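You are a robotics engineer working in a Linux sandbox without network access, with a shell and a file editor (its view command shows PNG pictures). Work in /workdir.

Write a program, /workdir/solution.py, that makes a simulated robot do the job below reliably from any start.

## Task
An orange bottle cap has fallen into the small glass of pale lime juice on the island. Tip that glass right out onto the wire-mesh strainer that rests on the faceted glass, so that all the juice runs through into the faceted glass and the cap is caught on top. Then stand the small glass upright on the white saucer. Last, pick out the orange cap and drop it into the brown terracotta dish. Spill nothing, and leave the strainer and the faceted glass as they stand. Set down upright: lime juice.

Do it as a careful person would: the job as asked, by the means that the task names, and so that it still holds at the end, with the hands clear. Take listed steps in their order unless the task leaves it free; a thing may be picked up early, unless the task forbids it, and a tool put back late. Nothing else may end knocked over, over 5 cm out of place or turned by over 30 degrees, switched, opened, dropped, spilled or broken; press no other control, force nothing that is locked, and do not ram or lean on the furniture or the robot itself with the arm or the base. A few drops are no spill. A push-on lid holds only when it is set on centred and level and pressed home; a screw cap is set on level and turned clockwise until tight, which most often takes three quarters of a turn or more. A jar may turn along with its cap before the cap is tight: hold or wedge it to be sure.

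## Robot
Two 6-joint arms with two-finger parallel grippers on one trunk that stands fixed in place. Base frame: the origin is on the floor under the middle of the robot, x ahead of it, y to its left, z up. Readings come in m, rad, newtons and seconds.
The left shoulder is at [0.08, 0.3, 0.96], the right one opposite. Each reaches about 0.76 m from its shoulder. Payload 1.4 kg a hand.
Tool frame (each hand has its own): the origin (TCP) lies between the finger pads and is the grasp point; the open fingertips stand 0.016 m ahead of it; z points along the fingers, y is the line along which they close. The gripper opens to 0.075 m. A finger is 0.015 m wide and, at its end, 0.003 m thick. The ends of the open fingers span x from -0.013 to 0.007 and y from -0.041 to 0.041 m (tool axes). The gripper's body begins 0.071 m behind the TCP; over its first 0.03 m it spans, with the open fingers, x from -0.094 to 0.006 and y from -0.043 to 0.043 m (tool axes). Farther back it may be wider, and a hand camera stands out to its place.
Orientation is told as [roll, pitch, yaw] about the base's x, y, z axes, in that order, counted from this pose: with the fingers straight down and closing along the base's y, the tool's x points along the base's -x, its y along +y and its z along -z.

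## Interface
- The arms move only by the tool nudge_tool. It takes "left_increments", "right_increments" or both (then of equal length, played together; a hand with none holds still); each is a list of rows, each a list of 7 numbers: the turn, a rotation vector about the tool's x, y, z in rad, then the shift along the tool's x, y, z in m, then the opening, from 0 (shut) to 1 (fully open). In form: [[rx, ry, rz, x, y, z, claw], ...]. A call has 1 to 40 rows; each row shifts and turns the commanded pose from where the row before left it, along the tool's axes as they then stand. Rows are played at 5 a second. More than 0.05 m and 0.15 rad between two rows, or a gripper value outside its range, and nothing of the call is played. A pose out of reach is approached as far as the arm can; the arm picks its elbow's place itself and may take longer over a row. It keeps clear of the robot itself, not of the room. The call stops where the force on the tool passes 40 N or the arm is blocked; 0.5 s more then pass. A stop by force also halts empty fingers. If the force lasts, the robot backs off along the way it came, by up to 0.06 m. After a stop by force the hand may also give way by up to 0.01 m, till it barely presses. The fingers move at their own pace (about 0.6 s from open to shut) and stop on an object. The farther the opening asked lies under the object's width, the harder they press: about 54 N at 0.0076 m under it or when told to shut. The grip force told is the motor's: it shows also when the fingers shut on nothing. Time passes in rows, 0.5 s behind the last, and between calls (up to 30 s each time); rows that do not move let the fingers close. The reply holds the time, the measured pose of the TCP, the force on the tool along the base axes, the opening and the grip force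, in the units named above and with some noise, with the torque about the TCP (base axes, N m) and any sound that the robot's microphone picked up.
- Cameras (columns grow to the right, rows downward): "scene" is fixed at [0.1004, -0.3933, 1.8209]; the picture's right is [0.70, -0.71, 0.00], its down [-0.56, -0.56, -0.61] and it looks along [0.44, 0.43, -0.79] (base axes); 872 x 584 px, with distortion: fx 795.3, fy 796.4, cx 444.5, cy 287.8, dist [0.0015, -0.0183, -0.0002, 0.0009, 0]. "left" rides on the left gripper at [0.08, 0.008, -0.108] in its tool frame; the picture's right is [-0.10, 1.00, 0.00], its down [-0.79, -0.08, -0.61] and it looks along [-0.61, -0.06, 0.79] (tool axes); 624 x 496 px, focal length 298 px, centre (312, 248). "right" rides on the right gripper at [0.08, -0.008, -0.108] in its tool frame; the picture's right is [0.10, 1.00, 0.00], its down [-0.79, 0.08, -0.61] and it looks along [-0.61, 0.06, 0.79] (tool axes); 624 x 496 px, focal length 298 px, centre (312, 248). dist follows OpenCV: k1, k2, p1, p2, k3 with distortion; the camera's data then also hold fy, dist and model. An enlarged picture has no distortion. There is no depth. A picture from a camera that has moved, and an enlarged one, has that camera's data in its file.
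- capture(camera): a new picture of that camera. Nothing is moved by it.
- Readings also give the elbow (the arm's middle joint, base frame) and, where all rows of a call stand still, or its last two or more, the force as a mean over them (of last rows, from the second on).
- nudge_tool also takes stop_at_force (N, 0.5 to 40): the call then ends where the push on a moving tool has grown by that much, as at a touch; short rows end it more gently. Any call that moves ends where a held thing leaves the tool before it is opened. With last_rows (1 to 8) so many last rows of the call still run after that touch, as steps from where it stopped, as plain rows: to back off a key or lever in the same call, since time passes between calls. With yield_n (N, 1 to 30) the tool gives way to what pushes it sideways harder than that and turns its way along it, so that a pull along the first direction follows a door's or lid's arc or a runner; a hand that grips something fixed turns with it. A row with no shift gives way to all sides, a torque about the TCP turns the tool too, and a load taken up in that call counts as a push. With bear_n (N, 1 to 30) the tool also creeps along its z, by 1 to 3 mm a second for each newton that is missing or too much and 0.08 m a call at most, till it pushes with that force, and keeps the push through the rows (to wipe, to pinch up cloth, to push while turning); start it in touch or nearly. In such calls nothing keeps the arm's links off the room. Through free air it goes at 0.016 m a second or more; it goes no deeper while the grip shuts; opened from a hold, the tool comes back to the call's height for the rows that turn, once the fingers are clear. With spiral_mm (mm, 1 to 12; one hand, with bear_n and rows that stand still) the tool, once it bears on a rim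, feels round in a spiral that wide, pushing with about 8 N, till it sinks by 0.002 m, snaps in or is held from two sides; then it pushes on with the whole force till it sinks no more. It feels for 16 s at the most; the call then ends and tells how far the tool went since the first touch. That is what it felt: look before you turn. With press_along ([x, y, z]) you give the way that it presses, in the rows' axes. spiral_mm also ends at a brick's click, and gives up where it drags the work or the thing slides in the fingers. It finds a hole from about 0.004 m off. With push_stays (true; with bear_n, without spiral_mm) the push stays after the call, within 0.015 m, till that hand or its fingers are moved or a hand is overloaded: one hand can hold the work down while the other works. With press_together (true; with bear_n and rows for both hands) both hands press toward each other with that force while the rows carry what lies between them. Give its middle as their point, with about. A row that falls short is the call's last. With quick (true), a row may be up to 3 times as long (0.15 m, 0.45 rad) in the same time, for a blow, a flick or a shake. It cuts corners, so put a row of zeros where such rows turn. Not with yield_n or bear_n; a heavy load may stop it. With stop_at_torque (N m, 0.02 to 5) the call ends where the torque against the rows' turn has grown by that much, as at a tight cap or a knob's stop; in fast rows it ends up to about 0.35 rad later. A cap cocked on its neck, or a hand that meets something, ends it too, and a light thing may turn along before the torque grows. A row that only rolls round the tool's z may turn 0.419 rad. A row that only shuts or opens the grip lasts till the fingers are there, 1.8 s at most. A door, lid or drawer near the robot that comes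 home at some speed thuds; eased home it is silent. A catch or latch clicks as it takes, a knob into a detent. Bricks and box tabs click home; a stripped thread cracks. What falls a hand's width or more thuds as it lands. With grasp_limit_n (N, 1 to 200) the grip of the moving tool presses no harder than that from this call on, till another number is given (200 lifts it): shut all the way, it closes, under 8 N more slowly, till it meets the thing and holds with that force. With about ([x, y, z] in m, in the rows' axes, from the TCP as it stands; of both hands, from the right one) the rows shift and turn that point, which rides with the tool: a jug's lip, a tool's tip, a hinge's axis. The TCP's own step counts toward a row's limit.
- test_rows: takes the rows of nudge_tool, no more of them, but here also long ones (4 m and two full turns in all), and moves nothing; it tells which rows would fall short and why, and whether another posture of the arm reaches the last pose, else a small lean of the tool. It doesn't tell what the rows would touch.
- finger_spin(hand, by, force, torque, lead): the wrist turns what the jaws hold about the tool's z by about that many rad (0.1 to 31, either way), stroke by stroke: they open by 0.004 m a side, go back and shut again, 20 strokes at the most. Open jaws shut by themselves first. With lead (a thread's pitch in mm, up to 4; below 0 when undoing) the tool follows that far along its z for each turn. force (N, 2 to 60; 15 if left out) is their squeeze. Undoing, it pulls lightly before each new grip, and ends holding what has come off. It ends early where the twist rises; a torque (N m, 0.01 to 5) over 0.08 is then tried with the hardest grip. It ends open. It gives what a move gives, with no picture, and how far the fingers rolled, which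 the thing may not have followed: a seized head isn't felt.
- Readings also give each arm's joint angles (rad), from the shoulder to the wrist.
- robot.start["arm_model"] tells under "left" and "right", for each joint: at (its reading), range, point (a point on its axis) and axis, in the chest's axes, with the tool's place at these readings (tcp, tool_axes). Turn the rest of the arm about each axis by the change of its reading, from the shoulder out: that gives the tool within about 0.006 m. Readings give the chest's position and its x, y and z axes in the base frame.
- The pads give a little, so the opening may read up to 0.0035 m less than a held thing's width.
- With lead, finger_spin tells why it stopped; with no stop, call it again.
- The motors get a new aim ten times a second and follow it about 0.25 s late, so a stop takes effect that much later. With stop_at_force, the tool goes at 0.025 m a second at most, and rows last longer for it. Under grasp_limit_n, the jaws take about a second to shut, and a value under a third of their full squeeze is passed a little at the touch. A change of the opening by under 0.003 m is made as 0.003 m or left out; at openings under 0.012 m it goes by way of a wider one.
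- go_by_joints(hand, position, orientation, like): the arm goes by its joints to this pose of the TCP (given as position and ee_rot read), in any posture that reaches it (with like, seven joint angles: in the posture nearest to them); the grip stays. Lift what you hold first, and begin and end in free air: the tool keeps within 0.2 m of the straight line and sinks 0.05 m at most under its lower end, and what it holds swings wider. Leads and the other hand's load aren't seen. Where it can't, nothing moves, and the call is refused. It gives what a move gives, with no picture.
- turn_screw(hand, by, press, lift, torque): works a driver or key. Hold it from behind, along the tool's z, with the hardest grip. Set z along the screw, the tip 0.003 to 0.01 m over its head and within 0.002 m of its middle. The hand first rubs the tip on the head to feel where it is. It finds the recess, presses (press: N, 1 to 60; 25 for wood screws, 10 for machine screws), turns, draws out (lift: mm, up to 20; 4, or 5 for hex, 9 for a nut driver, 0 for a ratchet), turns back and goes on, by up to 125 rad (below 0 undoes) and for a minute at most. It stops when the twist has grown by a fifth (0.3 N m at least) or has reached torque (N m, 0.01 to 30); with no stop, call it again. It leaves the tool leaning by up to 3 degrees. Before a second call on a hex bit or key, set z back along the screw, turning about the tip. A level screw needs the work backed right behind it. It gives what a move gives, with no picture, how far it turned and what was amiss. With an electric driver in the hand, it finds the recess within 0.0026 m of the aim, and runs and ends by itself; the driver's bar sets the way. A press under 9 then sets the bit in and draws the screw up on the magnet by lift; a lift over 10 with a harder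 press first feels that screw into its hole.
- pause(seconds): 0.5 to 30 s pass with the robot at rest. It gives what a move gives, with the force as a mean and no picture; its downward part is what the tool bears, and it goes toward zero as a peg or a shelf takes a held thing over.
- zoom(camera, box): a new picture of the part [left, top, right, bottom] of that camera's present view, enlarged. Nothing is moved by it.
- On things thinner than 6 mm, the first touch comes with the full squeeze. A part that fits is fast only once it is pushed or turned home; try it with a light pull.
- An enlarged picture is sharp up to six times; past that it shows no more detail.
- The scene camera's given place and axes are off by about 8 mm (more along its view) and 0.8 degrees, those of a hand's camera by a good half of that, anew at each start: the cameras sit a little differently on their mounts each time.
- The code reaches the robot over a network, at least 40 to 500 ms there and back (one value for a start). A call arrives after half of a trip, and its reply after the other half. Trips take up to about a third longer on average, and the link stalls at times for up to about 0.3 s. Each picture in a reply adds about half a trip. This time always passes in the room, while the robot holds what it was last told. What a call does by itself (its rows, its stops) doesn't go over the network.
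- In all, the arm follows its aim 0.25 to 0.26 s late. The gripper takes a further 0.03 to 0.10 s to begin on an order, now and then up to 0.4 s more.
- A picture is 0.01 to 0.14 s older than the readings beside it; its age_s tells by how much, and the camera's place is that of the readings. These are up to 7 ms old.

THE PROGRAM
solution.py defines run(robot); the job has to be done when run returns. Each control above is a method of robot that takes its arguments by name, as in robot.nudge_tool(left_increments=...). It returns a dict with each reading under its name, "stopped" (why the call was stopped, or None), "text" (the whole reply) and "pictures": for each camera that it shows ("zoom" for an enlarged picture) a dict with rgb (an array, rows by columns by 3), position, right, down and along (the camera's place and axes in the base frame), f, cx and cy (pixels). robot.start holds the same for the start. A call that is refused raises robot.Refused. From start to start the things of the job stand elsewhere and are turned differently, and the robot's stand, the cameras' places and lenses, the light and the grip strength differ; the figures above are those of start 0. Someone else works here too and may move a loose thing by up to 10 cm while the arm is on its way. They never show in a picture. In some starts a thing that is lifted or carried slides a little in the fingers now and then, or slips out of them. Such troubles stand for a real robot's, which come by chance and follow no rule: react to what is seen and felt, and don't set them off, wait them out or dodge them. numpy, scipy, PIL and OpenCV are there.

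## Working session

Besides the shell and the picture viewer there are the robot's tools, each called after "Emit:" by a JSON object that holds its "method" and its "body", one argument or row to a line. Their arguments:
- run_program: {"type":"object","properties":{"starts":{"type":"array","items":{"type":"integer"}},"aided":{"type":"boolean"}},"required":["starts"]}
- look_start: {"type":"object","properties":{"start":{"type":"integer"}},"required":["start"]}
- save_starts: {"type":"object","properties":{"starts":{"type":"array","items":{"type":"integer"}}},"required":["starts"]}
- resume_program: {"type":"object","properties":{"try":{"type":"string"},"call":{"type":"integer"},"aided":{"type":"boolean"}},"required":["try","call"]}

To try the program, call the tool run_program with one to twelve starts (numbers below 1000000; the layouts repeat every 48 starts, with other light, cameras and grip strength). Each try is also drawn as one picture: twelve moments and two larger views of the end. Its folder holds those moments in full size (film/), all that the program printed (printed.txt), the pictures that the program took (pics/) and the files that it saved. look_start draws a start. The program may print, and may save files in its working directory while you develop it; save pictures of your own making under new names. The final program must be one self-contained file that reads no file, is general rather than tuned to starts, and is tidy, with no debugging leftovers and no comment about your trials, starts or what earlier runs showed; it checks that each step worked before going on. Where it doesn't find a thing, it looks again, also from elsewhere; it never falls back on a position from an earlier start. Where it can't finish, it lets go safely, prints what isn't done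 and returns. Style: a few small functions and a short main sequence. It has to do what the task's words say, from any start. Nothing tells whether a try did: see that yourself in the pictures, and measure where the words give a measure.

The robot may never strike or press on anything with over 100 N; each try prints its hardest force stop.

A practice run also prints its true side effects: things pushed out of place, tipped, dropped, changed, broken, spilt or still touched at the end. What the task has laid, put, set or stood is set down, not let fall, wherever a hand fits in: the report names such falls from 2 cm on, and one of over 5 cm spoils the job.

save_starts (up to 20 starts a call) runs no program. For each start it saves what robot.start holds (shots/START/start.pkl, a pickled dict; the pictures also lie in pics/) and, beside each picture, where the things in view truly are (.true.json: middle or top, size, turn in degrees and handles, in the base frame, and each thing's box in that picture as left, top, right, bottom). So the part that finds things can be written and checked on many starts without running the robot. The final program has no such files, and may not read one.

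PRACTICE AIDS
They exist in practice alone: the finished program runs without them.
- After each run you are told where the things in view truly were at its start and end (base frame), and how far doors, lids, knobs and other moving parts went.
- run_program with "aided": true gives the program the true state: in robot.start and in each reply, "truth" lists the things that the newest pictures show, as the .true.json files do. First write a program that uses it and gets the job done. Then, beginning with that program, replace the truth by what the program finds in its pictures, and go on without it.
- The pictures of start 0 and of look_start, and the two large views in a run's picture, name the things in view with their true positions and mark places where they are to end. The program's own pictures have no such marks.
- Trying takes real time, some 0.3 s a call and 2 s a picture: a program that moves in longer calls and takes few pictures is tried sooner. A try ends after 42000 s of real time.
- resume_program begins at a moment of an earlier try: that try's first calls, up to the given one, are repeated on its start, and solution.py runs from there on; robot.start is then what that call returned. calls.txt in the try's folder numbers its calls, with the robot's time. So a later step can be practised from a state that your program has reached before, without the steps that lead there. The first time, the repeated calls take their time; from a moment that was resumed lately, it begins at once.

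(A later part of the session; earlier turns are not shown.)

```bash
cd /workdir/src; ls; wc -l *.py; cat build.sh; cat ed.py; cat a_geom.py b_arm.py
```

```text
a_geom.py
b_arm.py
body1.py
body2.py
body3.py
body4.py
body5.py
body9.py
build.sh
c_view.py
d_work.py
dbg.py
dbg.txt
drop.py
e_look.py
ed.py
f_glass.py
g_cap.py
h_fallen.py
loop.py
mkres.py
moved.py
only3.py
peek.py
peek2.py
res17.txt
slip.py
z_main.py
   70 a_geom.py
  158 b_arm.py
    2 body1.py
    8 body2.py
   12 body3.py
    5 body4.py
    2 body5.py
    3 body9.py
  150 c_view.py
  167 d_work.py
   62 dbg.py
   17 drop.py
  214 e_look.py
    6 ed.py
  231 f_glass.py
  217 g_cap.py
  105 h_fallen.py
   14 loop.py
   20 mkres.py
   10 moved.py
    5 only3.py
    7 peek.py
   31 peek2.py
    9 slip.py
   66 z_main.py
 1591 total
cd /workdir/src; cat [a-z]_*.py > ../dev/sol.py
if [ "$1" = clean ]; then cp ../dev/sol.py ../solution.py; else cat ../dev/sol.py dbg.py $1 > ../solution.py; fi
python3 -c "import runpy; runpy.run_path(\"../solution.py\")" && echo built
def sub(f,a,b,n=1):
    s=open('/workdir/src/'+f).read(); assert s.count(a)>=1,(f,a); assert n==0 or s.count(a)==n,(f,a,s.count(a)); open('/workdir/src/'+f,'w').write(s.replace(a,b))
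def fn(f,name,new):
    import re
    s=open('/workdir/src/'+f).read(); m=re.search(r'^( *)def %s\(.*?\n(?=\n+(?:\1|)[^ \n]|\n*\Z)'%name,s,re.S|re.M); assert m,(f,name)
    open('/workdir/src/'+f,'w').write(s[:m.start()]+new.strip('\n')+'\n'+s[m.end():])
"""Strain the lime juice, stand its glass on the saucer and put the bottle cap in the dish."""
from collections import namedtuple

import cv2
import numpy as np
from scipy.optimize import least_squares
from scipy.spatial.transform import Rotation


class Trouble(Exception):
    """A step did not go as planned."""


# ------------------------------------------------------------------ geometry

X, Y, Z = np.eye(3)
DEG = np.pi / 180


def norm(v):
    return np.linalg.norm(v, axis=-1)


def unit(v):
    return v / norm(v)[..., None]


def span(reach, step):
    count = round(reach / step)
    return np.arange(-count, count + 1) * step


def grid(*values):
    return np.stack(np.meshgrid(*values, indexing="ij"), -1).reshape(-1, len(values))


def turn(axis, angle=1.0):
    vector = np.multiply.outer(angle, axis)
    return Rotation.from_rotvec(vector.reshape(-1, 3)).as_matrix().reshape(vector.shape + (3,))


def aim(pitch, yaw=0.0):
    """Tool axes with the fingers pointing `pitch` below level and closing sideways."""
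    return turn(Z, yaw) @ turn(Y, np.pi / 2 + pitch)


def bearing(v):
    return np.arctan2(v[..., 1], v[..., 0])


def placed(points, position, axes):
    return position[..., None, :] + points @ axes.swapaxes(-1, -2)


def circles(*rings, count=180):
    """Points on level circles, each given as (radius, height)."""
    around = turn(Z, np.arange(count) * 2 * np.pi / count)
    return np.concatenate([around @ [radius, 0, height] for radius, height in rings])


def optimise(worth, guess, spread):
    """The highest worth and its parameters, found by a narrowing random search."""
    random, best = np.random.default_rng(0), np.array([guess])
    for scale in np.geomspace(1, 0.015, 18):
        tries = np.vstack([best, random.normal(random.choice(best, 1200), scale * np.array(spread))])
        values = worth(tries)
        best = tries[np.argsort(-values)[:30]]
    return values.max(), best[0]


# ------------------------------------------------------------------ the arms

BASES = {"left": np.array([0.06, 0.3, 0.96]), "right": np.array([0.06, -0.3, 0.96])}
SHOULDER, UPPER, FORE, BEND, LINK, HAND, CRANK = 0.02, 0.264, 0.2522, 0.2402, 0.0738, 0.1667, 0.044
LOWEST = np.array([-1.4, -1.3, 0.5, -1.4, -1.35, -2.0])
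HIGHEST = np.array([1.4, 1.9, 2.92, 1.4, 1.35, 2.0])
FRICTION = np.array([0.0033, 0.011, 0.006, 0.0055, 0.0035, 0.004])
BACKLASH = np.array([0.002, 0, 0, 0, 0.001, 0.002])
SAG = np.array([0, 0.008, 0.004, 0.005, 0, 0])
OPEN = 0.075
# A finger from its tip to its root, in tool axes: z, the x of its sloping edge, its thickness.
FINGER = [(0.015, -0.006, 0.003), (0.007, -0.012, 0.004), (0.0, -0.018, 0.006), (-0.006, -0.024, 0.0075),
          (-0.012, -0.03, 0.009), (-0.018, -0.036, 0.011), (-0.024, -0.042, 0.013), (-0.035, -0.053, 0.018),
          (-0.05, -0.094, 0.025), (-0.068, -0.094, 0.026)]

# What the readings get wrong, and how large each part tends to be.
Errors = namedtuple("Errors", "joints stand hand_shift hand_turn scene_shift scene_turn")
USUAL_ERRORS = Errors(np.array([0.7, 1, 1, 3, 1.5, 2.5]) * DEG, np.array([0.005, 0.005, 0.001]),
                      np.full(3, 0.005), np.full(3, 0.006), np.full(3, 0.015), np.full(3, 0.012))
NO_ERRORS = Errors(*(0 * part for part in USUAL_ERRORS))


def forward(q):
    """TCP, tool axes, elbow, wrist and wrist axes for joint angles, from the arm's base."""
    q = np.moveaxis(q, -1, 0)
    plane = turn(Z, q[0])
    elbow = SHOULDER * plane[..., 0] + UPPER * (plane @ turn(Y, q[1]))[..., 2]
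    wrist = elbow + FORE * (plane @ turn(Y, q[1] + q[2] - BEND))[..., 2]
    link = plane @ turn(Y, q[1] + q[2] + q[3])
    axes = link @ turn(X, q[4]) @ turn(Z, q[5])
    return wrist + LINK * link[..., 2] + axes @ [CRANK, 0, HAND], axes, elbow, wrist, link


def inverse(position, axes):
    knuckle = position - axes @ [CRANK, 0, HAND]
    swing = bearing(knuckle)
    local = turn(Z, -swing) @ axes
    slope = np.arctan2(-local[..., 2, 2], local[..., 0, 2]) + np.pi / 2
    rest = turn(Y, -slope) @ local
    out = norm(knuckle[..., :2]) - SHOULDER - LINK * np.sin(slope)
    up = knuckle[..., 2] - LINK * np.cos(slope)
    fold = np.arccos(np.clip((out**2 + up**2 - UPPER**2 - FORE**2) / (2 * UPPER * FORE), -1, 1))
    lean = np.arctan2(out, up) - np.arctan2(FORE * np.sin(fold), UPPER + FORE * np.cos(fold))
    return np.stack([swing, lean, fold + BEND, slope - lean - fold - BEND,
                     np.arctan2(-rest[..., 1, 2], rest[..., 2, 2]),
                     np.arctan2(-rest[..., 0, 1], rest[..., 0, 0])], -1)


def tool_pose(q, base, errors):
    position, axes = forward(q)[:2]
    stand = turn(errors.stand)
    return base + position @ stand.T, stand @ axes


def hand_balls():
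    """The shut hand and its camera as balls in tool axes: x, y, z, radius, and the side it opens to."""
    fingers = [(x, side * thick, z, 0, side) for z, edge, thick in FINGER
               for x in np.linspace(edge, 0.006, int(-edge / 0.014) + 2) for side in (-1, 1)]
    palm = grid(np.linspace(-0.09, 0.002, 5), span(0.04, 0.02), [-0.076], [0.012], [0])
    wrist = grid([-CRANK], [0], [-0.11, -0.14, -0.17], [0.033], [0])
    stalk = grid(np.linspace(0, 0.065, 5), [0], [-0.12], [0.008], [0])
    return np.vstack([fingers, palm, wrist, stalk, (-0.084, 0, -0.1, 0.012, 0), (0.087, 0, -0.118, 0.02, 0)])


class Arm:
    """One arm, steered by its true joint angles: the readings plus the calibrated errors."""

    def __init__(self, robot, side):
        self.robot, self.side, self.base = robot, side, BASES[side]
        self.errors = NO_ERRORS
        self.rest = np.array([np.sign(self.base[1]), -0.35, 1.6, 1.25, 0, 0])
        self.heading = np.zeros(6)  # the way each joint was last driven, from -1 to 1
        self.slack = np.zeros(6)    # where each motor stands in its backlash, from -1 to 1
        self.lag = np.zeros(6)      # how far the joints have fallen behind their commands
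        self.opening = OPEN
        self.read(robot.start)

    def read(self, reply):
        axes = Rotation.from_euler("xyz", reply[self.side + "_ee_rot"]).as_matrix() * [-1, 1, -1]
        self.motors = inverse(reply[self.side + "_position"] - self.base, axes)
        self.width, self.squeeze = reply[self.side + "_width"], reply[self.side + "_grip_force"]

    @property
    def q(self):
        slopes = np.cumsum(self.motors) - self.motors[0]
        return self.motors + self.errors.joints + SAG * np.sin(slopes) - BACKLASH * self.slack

    def pose(self, q=None):
        return tool_pose(self.q if q is None else q, self.base, self.errors)

    def solve(self, position, axes):
        stand = turn(self.errors.stand)
        return inverse((position - self.base) @ stand, stand.T @ axes)

    def leeway(self, q):
        """How far the joints are from their limits; below zero a pose is out of reach."""
        motors = q - self.errors.joints
        return np.minimum(motors - LOWEST, HIGHEST - motors).min(-1)

    def play(self, waypoints, speed=1.0):
        """Move the joints evenly through the waypoints, driving them past their friction."""
        path = [self.q]
        for q in waypoints:
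            position, axes = forward(np.linspace(path[-1], q, 21))[:2]
            turns = Rotation.from_matrix(axes[:-1].swapaxes(1, 2) @ axes[1:]).magnitude()
            rows = 20 / speed * max(norm(np.diff(position, axis=0)).max() / 0.03, turns.max() / 0.1)
            path += list(np.linspace(path[-1], q, int(rows) + 2)[1:])
        path = np.array(path) + self.motors - self.q
        headings = [self.heading]
        for step in np.diff(path, axis=0):
            headings.append(np.clip(headings[-1] + step / 0.0015, -1, 1))
        self.heading = headings[-1]
        position, axes = forward(path + FRICTION * headings)[:2]
        turns = Rotation.from_matrix(axes[:-1].swapaxes(1, 2) @ axes[1:]).as_rotvec()
        self.send(np.c_[turns, np.einsum("nij,ni->nj", axes[:-1], np.diff(position, axis=0))])
        self.lag = self.lag + path[-1] - self.motors
        for step in np.diff([*path[:-1], self.motors], axis=0):
            self.slack = np.clip(self.slack + step / BACKLASH.max(), -1, 1)

    def send(self, rows, **options):
        rows = np.c_[rows, np.full(len(rows), self.opening / OPEN)].tolist()
        for first in range(0, len(rows), 40):
            reply = self.robot.nudge_tool(**{self.side + "_increments": rows[first:first + 40]}, **options)
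            self.read(reply)
            if reply["stopped"]:
                raise Trouble(reply["stopped"])

    def follow(self, waypoints, speed):
        """Go on from the first waypoint, making up half of the lag at each of the others."""
        for last, q in zip(waypoints, waypoints[1:]):
            self.play([q + (self.q - last) / 2], speed)

    def miss(self, q):
        return norm(self.pose(q)[0] - self.pose()[0])

    def settle(self, q, within=0.0015, tries=5):
        for _ in range(tries):
            if self.miss(q) > within:
                self.play([self.q + (q - self.q) * np.clip(self.miss(q) / 0.01, 0.55, 1)], 0.4)

    def lower(self, start, q):
        """Sink gently to a posture, and ease off again if something holds the hand up."""
        before = self.lag
        self.follow([start, q], 0.17)
        if self.miss(q) < 0.007:
            self.settle(q, tries=2)
        if self.miss(q) > 0.0025 and self.miss(self.q + self.lag - before) > 0.007:
            self.play([self.q - 0.7 * (self.lag - before)], 0.3)

    def raised(self, q, height):
        """A posture lifted from the shoulder alone, which is in reach even at full stretch."""
        return q - np.eye(6)[1] * height / norm(forward(q)[0][:2])

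    def grip(self, opening, force=200):
        self.opening = opening
        self.send(np.zeros((3, 6)), grasp_limit_n=force)
```

```bash
cd /workdir/src; cat d_work.py g_cap.py
```

```text
# ------------------------------------------------------------------ the workplace

USUAL_HEIGHT, SLAB = 0.92, 0.035
# Kinds of posture to look from: near and far, with the wrist straight, bent and rolled.
LOOKOUTS = [(0, -0.2, 1.3, 1.1, 0, -1.5), (0, -0.3, 1.6, 1.2, 0, 0), (0, 0.1, 1.4, 0.6, -0.5, 1.5),
            (0, 0.6, 0.7, 1.0, 0, 0), (0, 0.8, 0.7, 0.5, 0.6, -1.7), (0, 0.3, 1.7, -0.2, 0.5, -1.7)]
HAND_BALLS = hand_balls()
GLASS_POINTS = circles((0.028, 0.072), (0.029, 0.05), (0.03, 0.025), (0.024, 0), count=12)

# A hold on the glass: the fingers' pitch, their height over its foot, and how far its middle lies ahead.
Hold = namedtuple("Hold", "pitch height ahead", defaults=[0.004])


def beyond(out, up):
    """The distance from a solid, given the distances beyond its side and above its top."""
    return np.where((out > 0) & (up > 0), np.hypot(out, up), np.maximum(out, up))


def glass_in_hand(hold):
    """The foot and the axes of the held glass, in tool axes."""
    axes = aim(hold.pitch).swapaxes(-1, -2)
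    return (hold.ahead * axes[..., 0].T - hold.height * axes[..., 2].T).T, axes


class Job:
    """What is known about the island and the things on it, as the working arm measures them."""

    def __init__(self, robot):
        self.arm, self.other_arm = Arm(robot, "right"), Arm(robot, "left")
        self.calibrated = self.emptied = False
        self.table = USUAL_HEIGHT
        self.edge = 0.0, X  # the island's top lies where point @ edge[1] > edge[0]
        self.spots = {}     # where each thing stands, with z = 0
        self.handle = 0.0   # the bearing of the strainer's handle
        self.scene = None   # the latest view of the island with the glass standing and the hands away
        self.hold = None    # while the glass is held: the hold on it
        self.width = 0.0    # the opening at which the fingers took the glass
        self.loose = False  # the emptied glass has left the fingers and not been seen standing since
        self.cap = None     # while the cap is held: its middle and axis, in tool axes
        self.pickup = None  # the postures by which the held thing was taken
        self.misses = 0     # each miss or slip makes the next pinch on the cap a little deeper

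    def swap_arms(self):
        self.arm, self.other_arm = self.other_arm, self.arm

    def leave_glass(self):
        self.spots["glass"], self.hold, self.loose = self.arm.pose()[0] * [1, 1, 0], None, self.emptied

    def foot(self, name):
        on_saucer = name == "glass" and norm(self.spots[name] - self.spots.get("saucer", np.inf)) < 0.04
        return self.spots[name] + (self.table + on_saucer * THINGS["saucer"].floor) * Z

    def top(self, name):
        return self.foot(name) + THINGS[name].height * Z

    def floor(self, name):
        """The middle of a thing's hollow floor. The strainer's lies a little toward its handle."""
        return self.foot(name) + turn(Z, self.handle) @ [0.0015 * (name == "strainer"), 0, THINGS[name].floor]

    def distance(self, points, ignore=()):
        """From each point to the island or the nearest thing on it."""
        gaps = [beyond(self.edge[0] - points @ self.edge[1], points[..., 2] - self.table)]
        for name in self.spots.keys() - set(ignore):
            thing, offset = THINGS[name], points - self.floor(name)
            out, up = norm(offset[..., :2]), offset[..., 2] + thing.floor - thing.height - 0.004
            gaps += [beyond(np.maximum(out - thing.radius, thing.bore - out), up),
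                     beyond(out - thing.radius, offset[..., 2])]
        if "strainer" in self.spots:
            along, offset = turn(Z, self.handle)[:, 0], points - self.top("strainer")
            gaps.append(norm(offset - np.clip(offset @ along, 0.05, 0.136)[..., None] * along) - 0.009)
        return np.min(gaps, 0)

    def room(self, q, hold=None, cap=None, ignore=(), width=OPEN):
        """The least distance of the hand, the wrist and what is held from their surroundings."""
        balls = HAND_BALLS
        if hold:
            balls = np.vstack([balls, np.pad(placed(GLASS_POINTS, *glass_in_hand(hold)), [(0, 0), (0, 2)])])
        if cap:
            balls = np.vstack([balls, [*cap.middle, 0.019, 0]])
        points = balls[:, :3] + np.multiply.outer(width / 2, np.outer(balls[:, 4], Y))
        hand = self.distance(placed(points, *self.arm.pose(q)), ignore) - balls[:, 3]
        wrist, link = forward(q)[3:]
        motors = placed(grid([0, -0.035, -0.07], [0], [0, LINK]), self.arm.base + wrist, link)
        return np.minimum(hand.min(-1), self.distance(motors).min(-1) - 0.04)


def free_places(job, toward):
    """Places for the load along the island's edge, where the hand fits at any pitch, the best first."""
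    (offset, inward), here = job.edge, job.arm.pose(job.pickup[-1])[0]
    along = np.cross(Z, inward)
    places = (offset + 0.085) * inward + np.outer(here @ along + span(0.3, 0.02), along) + job.table * Z
    places = places[job.distance(places + 0.08 * Z) > 0.07]
    return places[np.argsort(norm(places - toward) + 0.5 * norm(places - here))]


def detours(arm, q):
    """Postures raised, drawn back, stepped aside and pitched from a given one."""
    position, axes = arm.pose(q)
    plane = turn(Z, q[0])
    changes = grid([0, -0.04, -0.12], [0, -0.06, 0.06], [0, 0.012, 0.02, 0.04, 0.08, 0.14], [0, -0.3, 0.3])
    found = arm.solve(position + changes[:, :3] @ plane.T, turn(plane[:, 1], changes[:, 3]) @ axes)
    return np.vstack([q, found[arm.leeway(found) > 0]])


def travel(job, goal):
    """Move to a posture along a short, clear way. A load goes slowly: up, level across, and down."""
    arm, start = job.arm, job.arm.q
    load = dict(hold=job.hold, cap=job.cap, width=arm.width)
    margin, speed, levelness = (0.014, 0.35, 4) if job.hold or job.cap else (0.025, 1, 0)
    ends = [(q, job.room(q, **load)) for q in (start, goal)]

    def length(a, b):
        return norm((a - b) * [0.5, 0.4, 0.3, 0.2, 0.15, 0.08])

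    def tilt(q):
        return np.arccos(np.minimum(arm.pose(q)[1][..., 2, :] @ glass_in_hand(job.hold)[1][:, 2], 1))

    def clear(a, b):
        path = np.linspace(a, b, 20)
        need = np.min([np.minimum(room - 0.002 + 0.1 * length(path, q), margin) for q, room in ends], 0)
        good = job.room(path, **load) > need
        if job.hold:
            good &= tilt(path) < max(tilt(start), tilt(goal), 20 * DEG) + 8 * DEG
        return good.all(0)

    outs, ins = detours(arm, start), detours(arm, goal)
    outs, ins = outs[clear(start, outs)], ins[clear(goal, ins)]
    outs, ins = np.repeat(outs, len(ins), 0), np.tile(ins, (len(outs), 1))
    cost = levelness * abs(forward(outs)[0] - forward(ins)[0])[:, 2]
    for a, b in ((start, outs), (outs, ins), (ins, goal)):
        cost += length(a, b) + norm(forward(a)[0] - forward(b)[0])
    for batch in np.array_split(np.argsort(cost), len(cost) // 60 + 1):
        for best in batch[clear(outs[batch], ins[batch])]:
            arm.play([outs[best], ins[best]], speed)
            return arm.settle(goal, 0.003, 3)
    raise Trouble("there is no clear way for the arm")


def viewpoint(job, points, like, freedom=0.12):
    """A posture of the given kind from which the hand's camera looks down on the points."""
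    arm, points = job.arm, np.array(points)[:, None]
    q = np.random.default_rng(0).normal(like, [0.6, freedom, freedom, 0.25, 0.25, 0.25], (6000, 6))
    q[:, [4, 5]] *= -np.sign(arm.base[1])
    position, axes = arm.pose(q)
    lens = position + axes @ [0.08, 0, -0.108]
    sight = points - lens
    right, down, along = np.einsum("knj,nji->ikn", sight, axes @ turn(Y, -37.6 * DEG) @ turn(Z, 90 * DEG))
    framed = (abs(right) + 0.06 < 0.95 * along) & (0.06 - down < 0.8 * along) & (down + 0.03 < -0.1 * along)
    steep = np.interp(-unit(sight)[..., 2], [0.2, 0.65, 0.9], [0, 0.45, 0.6])
    worth = (framed * steep / np.maximum(norm(sight), 0.3)).sum(0)
    safe = ((np.minimum(position, lens)[:, 2] > job.table + 0.16) & (lens[:, 0] > 0.22) & (arm.leeway(q) > 0.03)
            & ((norm((position - points)[..., :2]).min(0) < 0.15) | (norm((position - arm.base)[:, :2]) < 0.5)))
    for posture in q[safe][np.argsort(-worth[safe])]:
        if job.room(posture) > 0.04:
            return posture
    if freedom > 0.5:
        raise Trouble("there is no safe place to look from")
    return viewpoint(job, points[:, 0], like, 2 * freedom)


def withdraw(job):
    """Take the arm out of the scene camera's way."""
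    goal = job.pickup[-1] if job.hold else job.arm.rest
    if job.arm.miss(goal) > 0.01:
        travel(job, goal)


# ------------------------------------------------------------------ the cap

CAP_RADIUS, CAP_LENGTH, CAP_FORCE = 0.0155, 0.0235, 10
CAP_LEAST = 0.012  # fingers that shut further than this do not hold the cap
CAP_RIMS = circles((CAP_RADIUS, -CAP_LENGTH / 2), (CAP_RADIUS, CAP_LENGTH / 2), count=24)
Cap = namedtuple("Cap", "middle axis")
Pinch = namedtuple("Pinch", "margin q width held")


def cap_near(view, point):
    """Roughly where a close-up of a point shows the cap, or None."""
    if view.shows(point):
        view = view.zoom(point, 0.06)
        if (patch := view.orange_patch(point, 0.04)) is not None:
            return view.level(view.ray(patch.mean(0)), point[2])
    return None


def spot_cap(job, first):
    """Roughly where the cap lies: in the thing named, in the strainer or the dish, or on the island."""
    likely = [job.floor(name) + CAP_RADIUS * Z for name in dict.fromkeys([first, "strainer", "dish"])]
    low = job.foot("strainer") + CAP_RADIUS * Z
    for view in look_around(job, likely[:1]):
        patch = view.orange_patch(low, 0.55)
        stray = [] if patch is None else [view.level(view.ray(patch.mean(0)), low[2])]
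        for point in likely + [point for point in stray if norm(point - list(BASES.values())).min() < 0.72]:
            if (place := cap_near(view, point)) is not None:
                return place
    raise Trouble("the cap is nowhere to be seen")


def cap_outline(view, guess, window):
    """The corners of the cap's orange outside, and of its dark inside as seen through a round window."""
    patch = view.orange_patch(guess, 0.035)
    if patch is None:
        return None
    blue = cv2.GaussianBlur(view.data["rgb"][..., 2], (0, 0), 0.0004 * view.scale(guess))
    inside = cv2.fillConvexPoly(0 * blue, view.pixels(window + circles((0.029, 0))).astype(np.int32), 1)
    mask = cv2.fillConvexPoly(inside * (blue < 0.55 * np.percentile(blue[inside > 0], 70)), patch, 1)
    brush = cv2.getStructuringElement(cv2.MORPH_ELLIPSE, (2 * int(0.002 * view.scale(guess)) + 1,) * 2)
    parts = cv2.connectedComponents(cv2.fillConvexPoly(cv2.morphologyEx(mask, cv2.MORPH_OPEN, brush), patch, 1))[1]
    return cv2.convexHull(np.argwhere(parts.T == parts.T[tuple(patch[0])]))[:, 0]


def fit_cap(job, views, guess):
    """The cap's middle and axis, fitted to its outlines, of which the strainer's ring may hide parts."""
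    ring, sides = job.floor("strainer") + RING_HEIGHT * Z, circles((1, 0), count=32)[:, :2].T
    caught = guess[2] > job.table + 0.05
    outlines = []
    for view in views:
        if (patch := cap_outline(view, guess, ring if caught else guess)) is not None:
            crossings = np.array([view.level(view.ray(pixel), ring[2]) for pixel in patch[(patch @ sides).argmax(0)]])
            outlines.append((view, (patch @ sides).max(0), caught & (norm(crossings - ring) > 0.0275)))
    if not outlines:
        raise Trouble("the cap is not in plain view")

    def worth(x):
        rims = placed(CAP_RIMS, x[:, :3], aim(x[:, 3], x[:, 4]))
        cost = abs(rims[..., 2].min(1) - (job.floor("strainer")[2] if caught else job.table)) / 0.005
        for view, seen, hidden in outlines:
            gaps = ((view.pixels(rims) @ sides).max(1) - seen) / view.scale(guess)
            cost += (np.log1p(abs(gaps) / 0.0005) * np.where(gaps < 0, 2, ~hidden)).mean(1)
        return -cost - np.minimum(abs(np.sin(2 * x[:, 3])) / 2, 0.15)

    fits = [optimise(worth, [*guess, pitch, yaw], [0.003, 0.003, 0.002, 0.1, 0.6 + pitch])
            for pitch, yaw in [(0, 0), (0, 1.6), (0.7, 0), (0.7, 3.1), (1.57, 0)]]
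    x = max(fits, key=lambda fit: fit[0])[1]
    return Cap(x[:3], aim(*x[3:])[:, 2])


def measure_cap(job):
    guess = spot_cap(job, "strainer")
    return fit_cap(job, close_ups(job, guess, 0.06), guess)


def hand_pose(job, point, x):
    """Joints, position and axes for parameters: offset from a point, pitch, yaw aside, roll."""
    position = point + x[..., :3]
    axes = aim(x[..., 3], bearing(point - job.arm.base) + x[..., 4]) @ turn(Z, x[..., 5])
    return job.arm.solve(position, axes), position, axes


def plan_pinch(job, cap):
    """The pinch on the cap with the widest margin: beside it, around the fingers and in depth."""
    def judge(x):
        q, position, axes = hand_pose(job, cap.middle, x)
        held = np.einsum("...i,...ij->...j", cap.middle - position, axes)
        skew = np.arccos(np.minimum(abs(axes[..., 1] @ cap.axis), 1))
        beside = np.clip(x[..., 6], 0.003, 0.008)
        half = CAP_LENGTH / 2 * np.cos(skew) + CAP_RADIUS * np.sin(skew) + abs(held[..., 1]) + beside
        short = beyond(np.maximum(held[..., 0] - 0.006, held @ [-0.78, 0, 0.62] - 0.014), held[..., 2] - 0.015)
        bite = np.interp(skew / DEG, [0, 25, 50], [0.009, 0.007, 0.004]) - short
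        tips = placed(np.multiply.outer(half, [Y, -Y]) + 0.015 * Z, position, axes)
        margin = np.min([beside, 0.045 - 2 * half, bite, held[..., 2], job.room(q, width=2 * half) + 0.0015,
                         job.distance(tips - 0.007 * Z).min(-1) - 0.001], 0)
        leeway = job.arm.leeway(q)
        unsteady = 0.015 * np.maximum(0.2 - leeway, 0) + 0.1 * np.maximum(-leeway, 0)
        askew = 0.003 * np.sin(2 * skew) + 0.02 * axes[..., 2, 1]**2
        return Pinch(margin - unsteady - askew, q, 2 * half, Cap(held * [1, 0, 1], cap.axis @ axes))

    spread = [0.006, 0.006, 0.006, 0.4, 0.5, 0.8, 0.002]
    return judge(optimise(lambda x: judge(x).margin, [0, 0, 0.012, 0.8, 0, 0, 0.004], spread)[1])


def plan_release(job, floor, held, axis=None):
    """Postures above and low over a floor, for letting go of the cap within 2 cm of its middle
    and, if an axis is given, turned as nearly as possible to lie along it."""
    def worth(x, weight):
        q, position, axes = hand_pose(job, floor, x)
        offset, slant = position + axes @ held.middle - floor, axes[..., 2, 1]
        faults = [0.006 - job.room(q, cap=held, width=0.042), -0.1 * job.arm.leeway(q),
                  norm(offset[..., :2]) - 0.02, 0.05 * (abs(slant) - 0.6)]
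        cost = offset[..., 2] + 0.5 * norm(offset[..., :2]) + 0.02 * slant**2 + 20 * np.maximum(faults, 0).sum(0)
        return -cost if axis is None else weight * (axes @ held.axis @ axis)**2 - cost

    best = optimise(lambda x: worth(x, 0.04), [0, 0, 0.05, 0.6, 0, 0], [0.015, 0.015, 0.015, 0.4, 0.3, 0.5])[1]
    q = hand_pose(job, floor, best)[0]
    return [job.arm.raised(q, 0.07), q] if worth(best, 0) > -0.068 else None


def crosswise(job, arm):
    """The cap as an arm can best pinch it on the strainer: lying across the arm."""
    middle = job.floor("strainer") + CAP_RADIUS * Z
    return Cap(middle, unit(np.cross(middle - arm.base, Z)))


def cap_worth(job, cap):
    """The margin of the arm's pinch. An arm that is short of the dish can only hand the cap over."""
    pinch = plan_pinch(job, cap)
    if plan_release(job, job.floor("dish"), pinch.held):
        return min(pinch.margin, 0.004)
    job.swap_arms()
    second = plan_pinch(job, crosswise(job, job.arm))
    job.swap_arms()
    return min(pinch.margin, max(second.margin, 0.002), 0.004) - 0.0025


def line_up(job, cap, q):
    """A posture moved sideways by as much as the cap, seen from just above it, lies off its expected outline."""
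    def cover(shift):
        hull = cv2.convexHull(view.pixels(rims + shift * axes[:, 1]).astype(np.int32))
        return (cv2.fillConvexPoly(0 * orange, hull, 1) & orange).sum() / cv2.contourArea(hull) - 4 * abs(shift)

    view, (position, axes) = View(job.arm, job.arm.side).zoom(cap.middle, 0.05), job.arm.pose(q)
    orange = (view.layers["orange"] > 0.3).astype(np.uint8)
    rims = placed(CAP_RIMS, cap.middle, aim(np.arctan2(-cap.axis[2], norm(cap.axis[:2])), bearing(cap.axis)))
    return job.arm.solve(position + max(span(0.008, 0.0004), key=cover) * axes[:, 1], axes)


def take_cap(job):
    arm, cap = job.arm, measure_cap(job)
    choose_arm(job, lambda: cap_worth(job, cap), 0.0007 * (1 - job.misses))
    if job.arm is not arm:
        arm, cap = job.arm, measure_cap(job)
    pinch = plan_pinch(job, cap)
    if pinch.margin < -0.008:
        raise Trouble("the cap is out of reach")
    above = arm.raised(pinch.q, 0.065)
    travel(job, above)
    arm.grip(pinch.width)
    goal = line_up(job, cap, pinch.q)
    hover = arm.raised(goal, 0.025)
    arm.follow([above, hover], 0.4)
    arm.settle(hover, 0.001)
    arm.lower(hover, arm.raised(goal, -0.001 * job.misses))
    arm.grip(0, CAP_FORCE)
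    if arm.width > CAP_LEAST:
        arm.play([hover], 0.2)
    if not CAP_LEAST < arm.width < 0.04:
        raise Trouble("the fingers missed the cap")
    job.cap, job.pickup = pinch.held, [above, arm.raised(goal, 0.005)]
    arm.play([above], 0.3)


def release_cap(job, way):
    arm = job.arm
    if arm.width < CAP_LEAST:
        raise Trouble("the cap is no longer in the fingers")
    arm.follow(way, 0.4)
    arm.settle(way[1], 0.003, 2)
    arm.grip(max(arm.width + 0.008, 0.042))
    job.cap = None
    arm.play(way[:1], 0.4)
    arm.grip(OPEN)
    withdraw(job)


def hand_over(job):
    """Leave the cap for the other arm: lying across it on the strainer, or else upright on the island."""
    across = crosswise(job, job.other_arm)
    goals = [(place, Z) for place in free_places(job, job.other_arm.base)]
    if abs(job.arm.pose(job.pickup[-1])[1][2] @ job.cap.axis) < 0.9 and norm(across.middle - job.other_arm.base) < 0.72:
        goals.insert(0, (job.floor("strainer"), across.axis))
    for floor, axis in goals:
        if way := plan_release(job, floor, job.cap, axis):
            travel(job, way[0])
            return release_cap(job, way)
    raise Trouble("there is no place to hand the cap over")


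def move_cap(job):
    def to_dish():
        return plan_release(job, job.floor("dish"), job.cap)

    for _ in range(4):
        if not job.cap:
            if norm(spot_cap(job, "dish") - job.floor("dish")) < 0.04:
                return
            take_cap(job)
        if to_dish():
            release_cap(job, approach(job, "dish", to_dish))
        else:
            hand_over(job)
        survey(job)
    raise Trouble("the cap is not in the dish")
```

```bash
cd /workdir/src; cat f_glass.py h_fallen.py z_main.py
```

```text
# ------------------------------------------------------------------ the glass

HOLDS = [Hold(pitch * DEG, height) for pitch, height in
         [(10, 0.033), (15, 0.033), (5, 0.033), (20, 0.033), (40, 0.033), (35, 0.036), (45, 0.036),
          (31, 0.045), (28, 0.052), (25, 0.058), (23, 0.062), (20, 0.063), (42, 0.059)]]
# With the hand tipped up, the last hold sets the glass down foot first, and so reaches the farthest.
FOOT_FIRST = Hold(20 * DEG, 0.063, 0.027)
# Ways to pour, best first: the last tilt in degrees, the lip's height over the ring, and how far
# it stays short of the ring's middle.
POURS = [(130, 0.01, 0), (120, 0.01, 0), (120, 0.01, 0.005), (120, 0.016, 0.005), (114, 0.016, 0.005),
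         (120, 0.023, 0.006), (114, 0.023, 0.008), (114, 0.032, 0.008)]
RING_HEIGHT = 0.0315  # over the floor of the strainer
GLASS_WIDTH, GLASS_TAPER, GLASS_FORCE = 0.058, 0.05, 25
GLASS_RIM = circles((0.027, 0.0725), count=48)


def way_in(job, foot, hold):
    """Postures from a stand-off to a hold on a glass at `foot`, and last the lifted one."""
    arm = job.arm
    steep, high = max(hold.pitch, min(hold.pitch + 25 * DEG, 35 * DEG) * (hold.height < 0.04)), max(hold.height, 0.048)
    back, up, pitch = np.transpose([(0.057, high + 0.05, steep), (0.03, high + 0.015, steep), (0, high, steep),
                                    (0, (high + hold.height) / 2, (steep + hold.pitch) / 2),
                                    (0, hold.height, hold.pitch), (0.004, hold.height + 0.02, hold.pitch)])
    aside = span(50 * DEG, 5 * DEG)
    yaw = bearing(foot - arm.base) + aside
    q = arm.solve(placed(np.c_[-back - hold.ahead, 0 * up, up], foot, turn(Z, yaw)), aim(pitch, yaw[:, None]))
    room = job.room(q, ignore=["glass"]).min(1)
    good = (arm.leeway(q).min(1) > 0) & (room > 0.008)
    return q[np.argmax(good + np.minimum(room, 0.02) - 0.01 * abs(aside))] if good.any() else None


def holds_in_reach(job):
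    return [hold for hold in HOLDS if way_in(job, job.foot("glass"), hold) is not None]


def take_glass(job, hold, way):
    """The fingers aim only just under the glass's width, so they cannot flick it over if it slips."""
    arm = job.arm
    arm.follow(way[:-1], 0.5)
    arm.settle(way[-2])
    arm.grip(0, GLASS_FORCE)
    if not 0.05 < arm.width < 0.065:
        job.leave_glass()
        raise Trouble("the fingers missed the glass")
    arm.grip(arm.width - 0.003, GLASS_FORCE)
    job.hold, job.pickup, job.width = hold, way, arm.width
    del job.spots["glass"]
    arm.play([way[-1]], 0.2)
    arm.settle(way[-1], 0.003, 2)


def lift_glass(job):
    """Raise the glass a little further. It tapers toward its rim, so the opening tells if it has slid."""
    arm = job.arm
    arm.settle(arm.raised(arm.q, 0.018), 0.003, 3)
    slid = (job.width - arm.width) / GLASS_TAPER
    if slid > 0.011:
        arm.settle(arm.raised(arm.q, job.table + min(job.hold.height + slid, 0.064) - arm.pose()[0][2]), 0.004, 2)
        job.leave_glass()
        raise Trouble("the glass slid down in the fingers")


def gauge_hold(job):
    """The present hold on the glass, from where its rim shows in the hand's camera."""
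    def rim(x):
        foot, axes = glass_in_hand(Hold(*x.T[:3]))
        return placed(placed(GLASS_RIM, foot + x[..., 3:] * Y, axes), *job.arm.pose())

    expected = np.array([*job.hold, 0])
    view = View(job.arm, job.arm.side).zoom(rim(expected).mean(0), 0.045)
    best, reach = expected + [[0, 0.011, 0.002, 0]], [0.33, 0.017, 0.012, 0]
    for step in (0.001, 0.0004):
        steps = step * np.array([35, 1, 1, 1])
        tries = np.concatenate(best[:, None] + grid(*map(span, reach, steps)))
        points = rim(tries)
        normals = unit(np.cross(np.gradient(points, axis=1), points - view.place))
        scores = sum(view.contrast(layer, points, normals, step) for layer in LINE_LAYERS)
        best, reach = tries[np.argsort(norm((tries - expected) * [0.1, 3, 5, 0]) - scores)[:20]], steps
    return Hold(*best[0, :3])


def set_down(job, way):
    """Lower the held glass along the way in, let go, and draw the hand back."""
    arm = job.arm
    arm.lower(way[-1], arm.raised(way[-2], -0.002))
    job.leave_glass()
    arm.grip(OPEN)
    arm.play(way[-3::-1], 0.5)


def stand_glass(job, way):
    set_down(job, way)
    locate(job, "glass")
    job.loose = False


def way_to_edge(job, toward):
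    """The way in to a free place for the held glass, where it can also be taken in the lowest hold."""
    for foot in free_places(job, toward):
        ways = [way_in(job, foot, hold) for hold in (job.hold, HOLDS[0])]
        if all(way is not None for way in ways):
            return ways[0]
    return job.pickup


def put_aside(job):
    way = way_to_edge(job, job.arm.pose(job.pickup[-1])[0])
    travel(job, way[-1])
    stand_glass(job, way)


def fetch_glass(job, suits):
    """Get the glass into a hold that suits what comes next, setting it aside to change holds."""
    for _ in range(4):
        if job.hold and suits(job.hold):
            return
        if job.hold:
            put_aside(job)
        holds = holds_in_reach(job)
        if not holds or not any(map(suits, HOLDS)):
            break
        hold = next(filter(suits, holds), holds[0])
        take_glass(job, hold, approach(job, "glass", lambda: way_in(job, job.foot("glass"), hold)))
    raise Trouble("the glass cannot be taken in a suitable hold")


def plan_pour(job, hold, pours):
    """Postures that tip the glass about its lip, held low over the strainer, and last a raised one."""
    arm, ring = job.arm, job.floor("strainer") + RING_HEIGHT * Z
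    toward, lip_side = grid(span(np.pi, 6 * DEG), span(120 * DEG, 6 * DEG)).T[..., None]
    lip_to_tcp = [-hold.ahead, 0, hold.height] - turn(Z, lip_side) @ GLASS_RIM[0]
    for most, lift, nearer in pours:
        tilts = np.r_[20, 40, 55, 68, 80, 92, np.linspace(100, most, 4), most]
        heights = lift + np.interp(tilts, [20, 40, 55, 75, 90, 110], [0.08, 0.05, 0.03, 0.012, 0.003, 0])
        heights[-1] += 0.025
        backs = np.interp(tilts, [55, 100], [0.01, 0.017 + 0.15 * lift])
        lips = placed(np.c_[-backs, 0 * backs, heights], ring - nearer * unit(ring - arm.base), turn(Z, toward[:, 0]))
        glass = turn(Z, toward) @ turn(Y, tilts * DEG) @ turn(Z, -lip_side)
        q = arm.solve(lips + (glass @ lip_to_tcp[..., None])[..., 0], glass @ aim(hold.pitch))
        q = q[arm.leeway(q).min(1) > 0]
        if len(q):
            hand, load = (job.room(q, held, ignore=["glass"], width=GLASS_WIDTH).min(1) for held in (None, hold))
            good = (hand > 0.009) & (load > 0.005)
            if good.any():
                ease = 0.03 * np.minimum(arm.leeway(q).min(1), 0.3) - 0.003 * norm(q[:, 0] - arm.q)
                return q[np.argmax(good + np.minimum(hand, 0.03) + ease)]
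    return None


def pour_rank(job):
    """The place in POURS of the best pour that the arm can do."""
    if job.hold or holds_in_reach(job):
        for rank, pour in enumerate(POURS):
            if any(plan_pour(job, hold, [pour]) is not None for hold in HOLDS[:3]):
                return rank
    return len(POURS) + 2


def poise(job, pours):
    """Tilt the glass over the strainer, short of pouring, and plan anew if it has slid on the way."""
    def mouth(hold):
        return placed(THINGS["glass"].height * Z, *glass_in_hand(hold))

    for _ in range(4):
        pour = approach(job, "strainer", lambda: plan_pour(job, job.hold, pours))
        job.arm.follow(pour[:2], 0.35)
        hold = gauge_hold(job)
        if norm(mouth(hold) - mouth(job.hold)) < 0.005:
            return pour
        job.hold = hold
        job.arm.play(pour[:1], 0.35)
    raise Trouble("the glass keeps sliding in the fingers")


def tip_out(job):
    if not job.hold:
        choose_arm(job, lambda: -pour_rank(job), 2)
    arm, rank = job.arm, max(pour_rank(job), 1)
    fetch_glass(job, lambda hold: plan_pour(job, hold, POURS[:rank + 1]) is not None)
    travel(job, way_to_edge(job, job.foot("strainer"))[-1])
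    lift_glass(job)
    pour = poise(job, POURS[:rank + 3])
    arm.follow(pour[1:6], 0.2)
    arm.follow(pour[5:-1], 0.15)
    arm.robot.pause(seconds=3)
    job.emptied = True
    arm.play(pour[-1:], 0.2)
    arm.play(pour[1::-1], 0.6)


def strain_juice(job):
    if not job.emptied:
        tip_out(job)
    withdraw(job)
    arm = job.arm
    if cap_near(View(arm, "scene"), job.floor("strainer") + CAP_RADIUS * Z) is None:
        if (View(arm, arm.side).zoom(arm.pose()[0], 0.035).layers["orange"] > 1).mean() > 0.02:
            job.emptied = False
            raise Trouble("the cap is still in the glass")
        print("The cap is not to be seen on the strainer.")


def way_to_saucer(job, hold):
    """The way down to the saucer's middle or, at full stretch, to a little short of it."""
    floor = job.floor("saucer")
    hold, shorts = (FOOT_FIRST, np.linspace(0, 0.028, 8)) if hold == HOLDS[-1] else (hold, [0, 0.005])
    ways = (way_in(job, floor - short * unit(floor - job.arm.base), hold) for short in shorts)
    return next((way[::-1] for way in ways if way is not None), None)


def stand_on_saucer(job):
    def suits(hold):
        return way_to_saucer(job, hold) is not None

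    def worth():
        able = bool(holds_in_reach(job)) and any(map(suits, HOLDS))
        return able - max(norm(job.floor("saucer") - job.arm.base), 0.7)

    if job.hold and not suits(job.hold):
        put_aside(job)
    if not job.hold:
        choose_arm(job, worth, 0.025)
    fetch_glass(job, suits)
    lift_glass(job)
    stand_glass(job, approach(job, "saucer", lambda: way_to_saucer(job, job.hold))[::-1])
    locate(job, "saucer")
    if norm(job.spots["glass"] - job.spots["saucer"]) > 0.03:
        job.loose = True
        raise Trouble("the glass does not stand in the middle of the saucer")


# ------------------------------------------------------------------ a fallen glass

BELLY = 0.031  # the height at which the glass is widest
GLASS_SIDE = np.array([(np.interp(z, [0, BELLY, 0.0725], [0.023, 0.029, 0.027]), 0, z)
                       for z in np.linspace(0, 0.072, 13)])
GLASS_LINES = np.vstack([GLASS_SIDE, GLASS_RIM, GLASS_SIDE[::-1] * [-1, 1, 1], circles((-0.021, 0.006), count=24)])


def spot_fallen(job):
    """Roughly where the glass has come to rest: where the scene shows new detail, or else where it fell."""
    withdraw(job)
    view, fell = View(job.arm, "scene"), job.foot("glass") + BELLY * Z
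    before, now = (abs(cv2.GaussianBlur(image, (0, 0), 0.8) - cv2.GaussianBlur(image, (0, 0), 2))
                   for image in (job.scene.layers["light"], view.layers["light"]))
    news = cv2.GaussianBlur(np.clip(now - 2 * cv2.dilate(before, None), 0, 0.3), (0, 0), 0.02 * view.scale(fell))
    cv2.circle(news, view.pixels(job.floor("strainer")).astype(int), int(0.06 * view.scale(fell)), 0, cv2.FILLED)
    places = job.spots["glass"] + grid(span(0.25, 0.004), span(0.25, 0.004), [job.table + 0.05])
    news = cv2.remap(news, view.pixels(places)[None], None, cv2.INTER_LINEAR)[0]
    return places[news.argmax()] if news.max() > 0.02 else fell


def fit_glass(job, views, guess):
    """The middle of the glass's belly and its axes, fitted to the lines of its rim, sides and foot."""
    def pose(x):
        up = np.interp(norm(x[..., :2] - job.spots["saucer"][:2]), [0.02, 0.06, 0.1], [0.036, 0.042, 0.03])
        return np.stack([x[..., 0], x[..., 1], job.table + up], -1), turn(Z, x[..., 3]) @ turn(Y, x[..., 2])

    def worth(x):
        middle, axes = pose(x)
        axis, scores = axes[..., 2], []
        for view, grain in zip(views, grains):
            side = unit(np.cross(axis, middle - view.place))
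            lines = placed(GLASS_LINES - BELLY * Z, middle, np.stack([side, np.cross(axis, side), axis], -1))
            pixels = view.pixels(lines)
            seen, steps = cv2.remap(grain, pixels, None, cv2.INTER_LINEAR), np.gradient(pixels, axis=1)
            along = seen[..., 0] * np.cos(2 * bearing(steps)) + seen[..., 1] * np.sin(2 * bearing(steps))
            scores.append(np.average(along, 1, np.clip(norm(steps), 0.1, 0.006 * view.scale(guess))))
        return np.mean(scores, 0)

    grains = [view.grain(guess, 0.002) for view in views]
    groups = (grid(*(guess[:2, None] + span(0.054, 0.003)), [tilt], [toward])
              for tilt, toward in [(0, 0), *grid([18 * DEG], BEARINGS[::60]), *grid([85 * DEG], BEARINGS[::20])])
    starts = np.array([group[worth(group).argmax()] for group in groups])
    starts = [optimise(worth, x, [0.003, 0.003, 0.1, 0.1])[1] for x in starts[np.argsort(-worth(starts))[:10]]]
    grains = [view.grain(guess, 0.0006) for view in views]
    return pose(max((optimise(worth, x, [0.002, 0.002, 0.05, 0.05]) for x in starts), key=lambda fit: fit[0])[1])


def way_down(arm, q):
    """Postures down to a given one with the glass midway between the fingers, and last a lifted one."""
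    goal, closing = arm.pose(q)[0], arm.pose(q)[1][:, 1]
    position, axes = arm.pose(np.array([arm.raised(q, 0.08), arm.raised(q, 0.04)]))
    return [*arm.solve(position - np.outer((position - goal) @ closing, closing), axes), q, arm.raised(q, 0.03)]


def plan_rescue(job, middle, glass):
    """A deep hold across the fallen glass, as like the usual one as may be, and the way to it."""
    tries = grid(span(np.pi, 3 * DEG), BELLY + np.r_[-20:30:8] / 1000, [-0.006, 0, 0.006], span(np.pi, 6 * DEG))
    pitch, height, ahead, spin = tries.T
    axes = glass @ aim(pitch, spin)
    offset = np.c_[-ahead * np.cos(spin), -ahead * np.sin(spin), height - BELLY] @ glass.T
    q = job.arm.solve(middle + offset, axes)
    cost = abs(pitch - HOLDS[0].pitch) + abs(axes[:, 2, 1]) + 200 * norm(offset + 0.005 * Z)
    reached = np.flatnonzero(job.arm.leeway(q) > 0)
    if not len(reached) or (room := job.room(q[reached], ignore=["glass"])).max() < 0:
        raise Trouble("the fallen glass is out of reach")
    best = reached[np.argmax(np.minimum(room, 0.007) - 0.001 * cost[reached])]
    return Hold(*tries[best, :3]), way_down(job.arm, q[best])


def plan_righting(job):
    """The way to leave the held glass so nearly upright that it stands or, failing that,
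    lying near the arm with its mouth turned away, where it can be taken better."""
    arm, (foot, held) = job.arm, glass_in_hand(job.hold)
    toward, spin = grid(span(np.pi, 10 * DEG), span(np.pi, 6 * DEG)).T
    for tilt in np.array([0, 8, 16, 24, 78]) * DEG:
        axes = turn(Z, toward) @ turn(Y, tilt) @ turn(Z, spin) @ held.T
        for place in free_places(job, arm.base) - 0.02 * job.edge[1]:
            q = arm.solve(place + GLASS_SIDE[0, 0] * np.sin(tilt) * Z - axes @ foot, axes)
            order = np.argsort(-np.cos(toward - bearing(place - arm.base)) + 0.1 * abs(axes[:, 2, 1]))
            q = q[order][arm.leeway(q[order]) > 0]
            if len(q):
                for posture in q[(job.room(q) > 0.006) & (job.room(q, job.hold) > -0.003)]:
                    return way_down(arm, posture)
    return job.pickup


def right_glass(job):
    """See how the glass has come to rest, and stand it up if it leans or lies."""
    for _ in range(4):
        if not job.hold:
            guess = spot_fallen(job)
            middle, axes = fit_glass(job, close_ups(job, guess, 0.1), guess)
            job.spots["glass"], job.loose = middle * [1, 1, 0], axes[2, 2] < np.cos(10 * DEG)
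            if not job.loose:
                return
            hold, way = plan_rescue(job, middle, axes)
            travel(job, way[0])
            take_glass(job, hold, way)
        way = plan_righting(job)
        travel(job, way[-1])
        set_down(job, way)
    raise Trouble("the glass will not stand up")


# ------------------------------------------------------------------ the job

STEPS = {"strain the juice": strain_juice, "stand the glass on the saucer": stand_on_saucer,
         "put the cap in the dish": move_cap}


def recover(job):
    """After trouble: see whether the hand still holds its load, and get clear."""
    arm = job.arm
    arm.read(arm.robot.pause(seconds=1))
    if job.hold and arm.squeeze < 3:
        job.leave_glass()
    if arm.width < CAP_LEAST:
        job.cap, job.misses = None, min(job.misses + 1, 3)
    if not (job.hold or job.cap):
        arm.grip(min(arm.width + 0.012, OPEN))
        arm.play([arm.raised(arm.q, 0.07)], 0.4)
        arm.grip(OPEN)
    withdraw(job)


def let_go(job):
    """Put whatever is still held back where it was taken from, and draw the hand clear."""
    if job.hold:
        set_down(job, job.pickup)
    if job.cap:
        travel(job, job.pickup[0])
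        release_cap(job, job.pickup)
    withdraw(job)


def attempt(job, step, tries=8):
    """Try a step until it works. After half of the tries, start afresh with an empty hand."""
    for count in range(tries):
        try:
            if count:
                recover(job)
            if count == tries // 2:
                let_go(job)
            if job.loose:
                right_glass(job)
            job.calibrated &= count != tries // 2
            if not job.calibrated:
                calibrate(job)
            survey(job)
            step(job)
            return True
        except (Trouble, job.arm.robot.Refused) as trouble:
            print(f"Trouble: {trouble}.")
    return False


def run(robot):
    job, left = Job(robot), list(STEPS)
    try:
        for arm in job.other_arm, job.arm:
            arm.play([np.r_[arm.q[0], arm.rest[1:]], arm.rest])
        while left and attempt(job, STEPS[left[0]]):
            left.pop(0)
        if left:
            recover(job)
            let_go(job)
    except (Trouble, robot.Refused) as trouble:
        print(f"Trouble: {trouble}.")
    if left:
        print("Not done: " + "; ".join(left) + ".")
```

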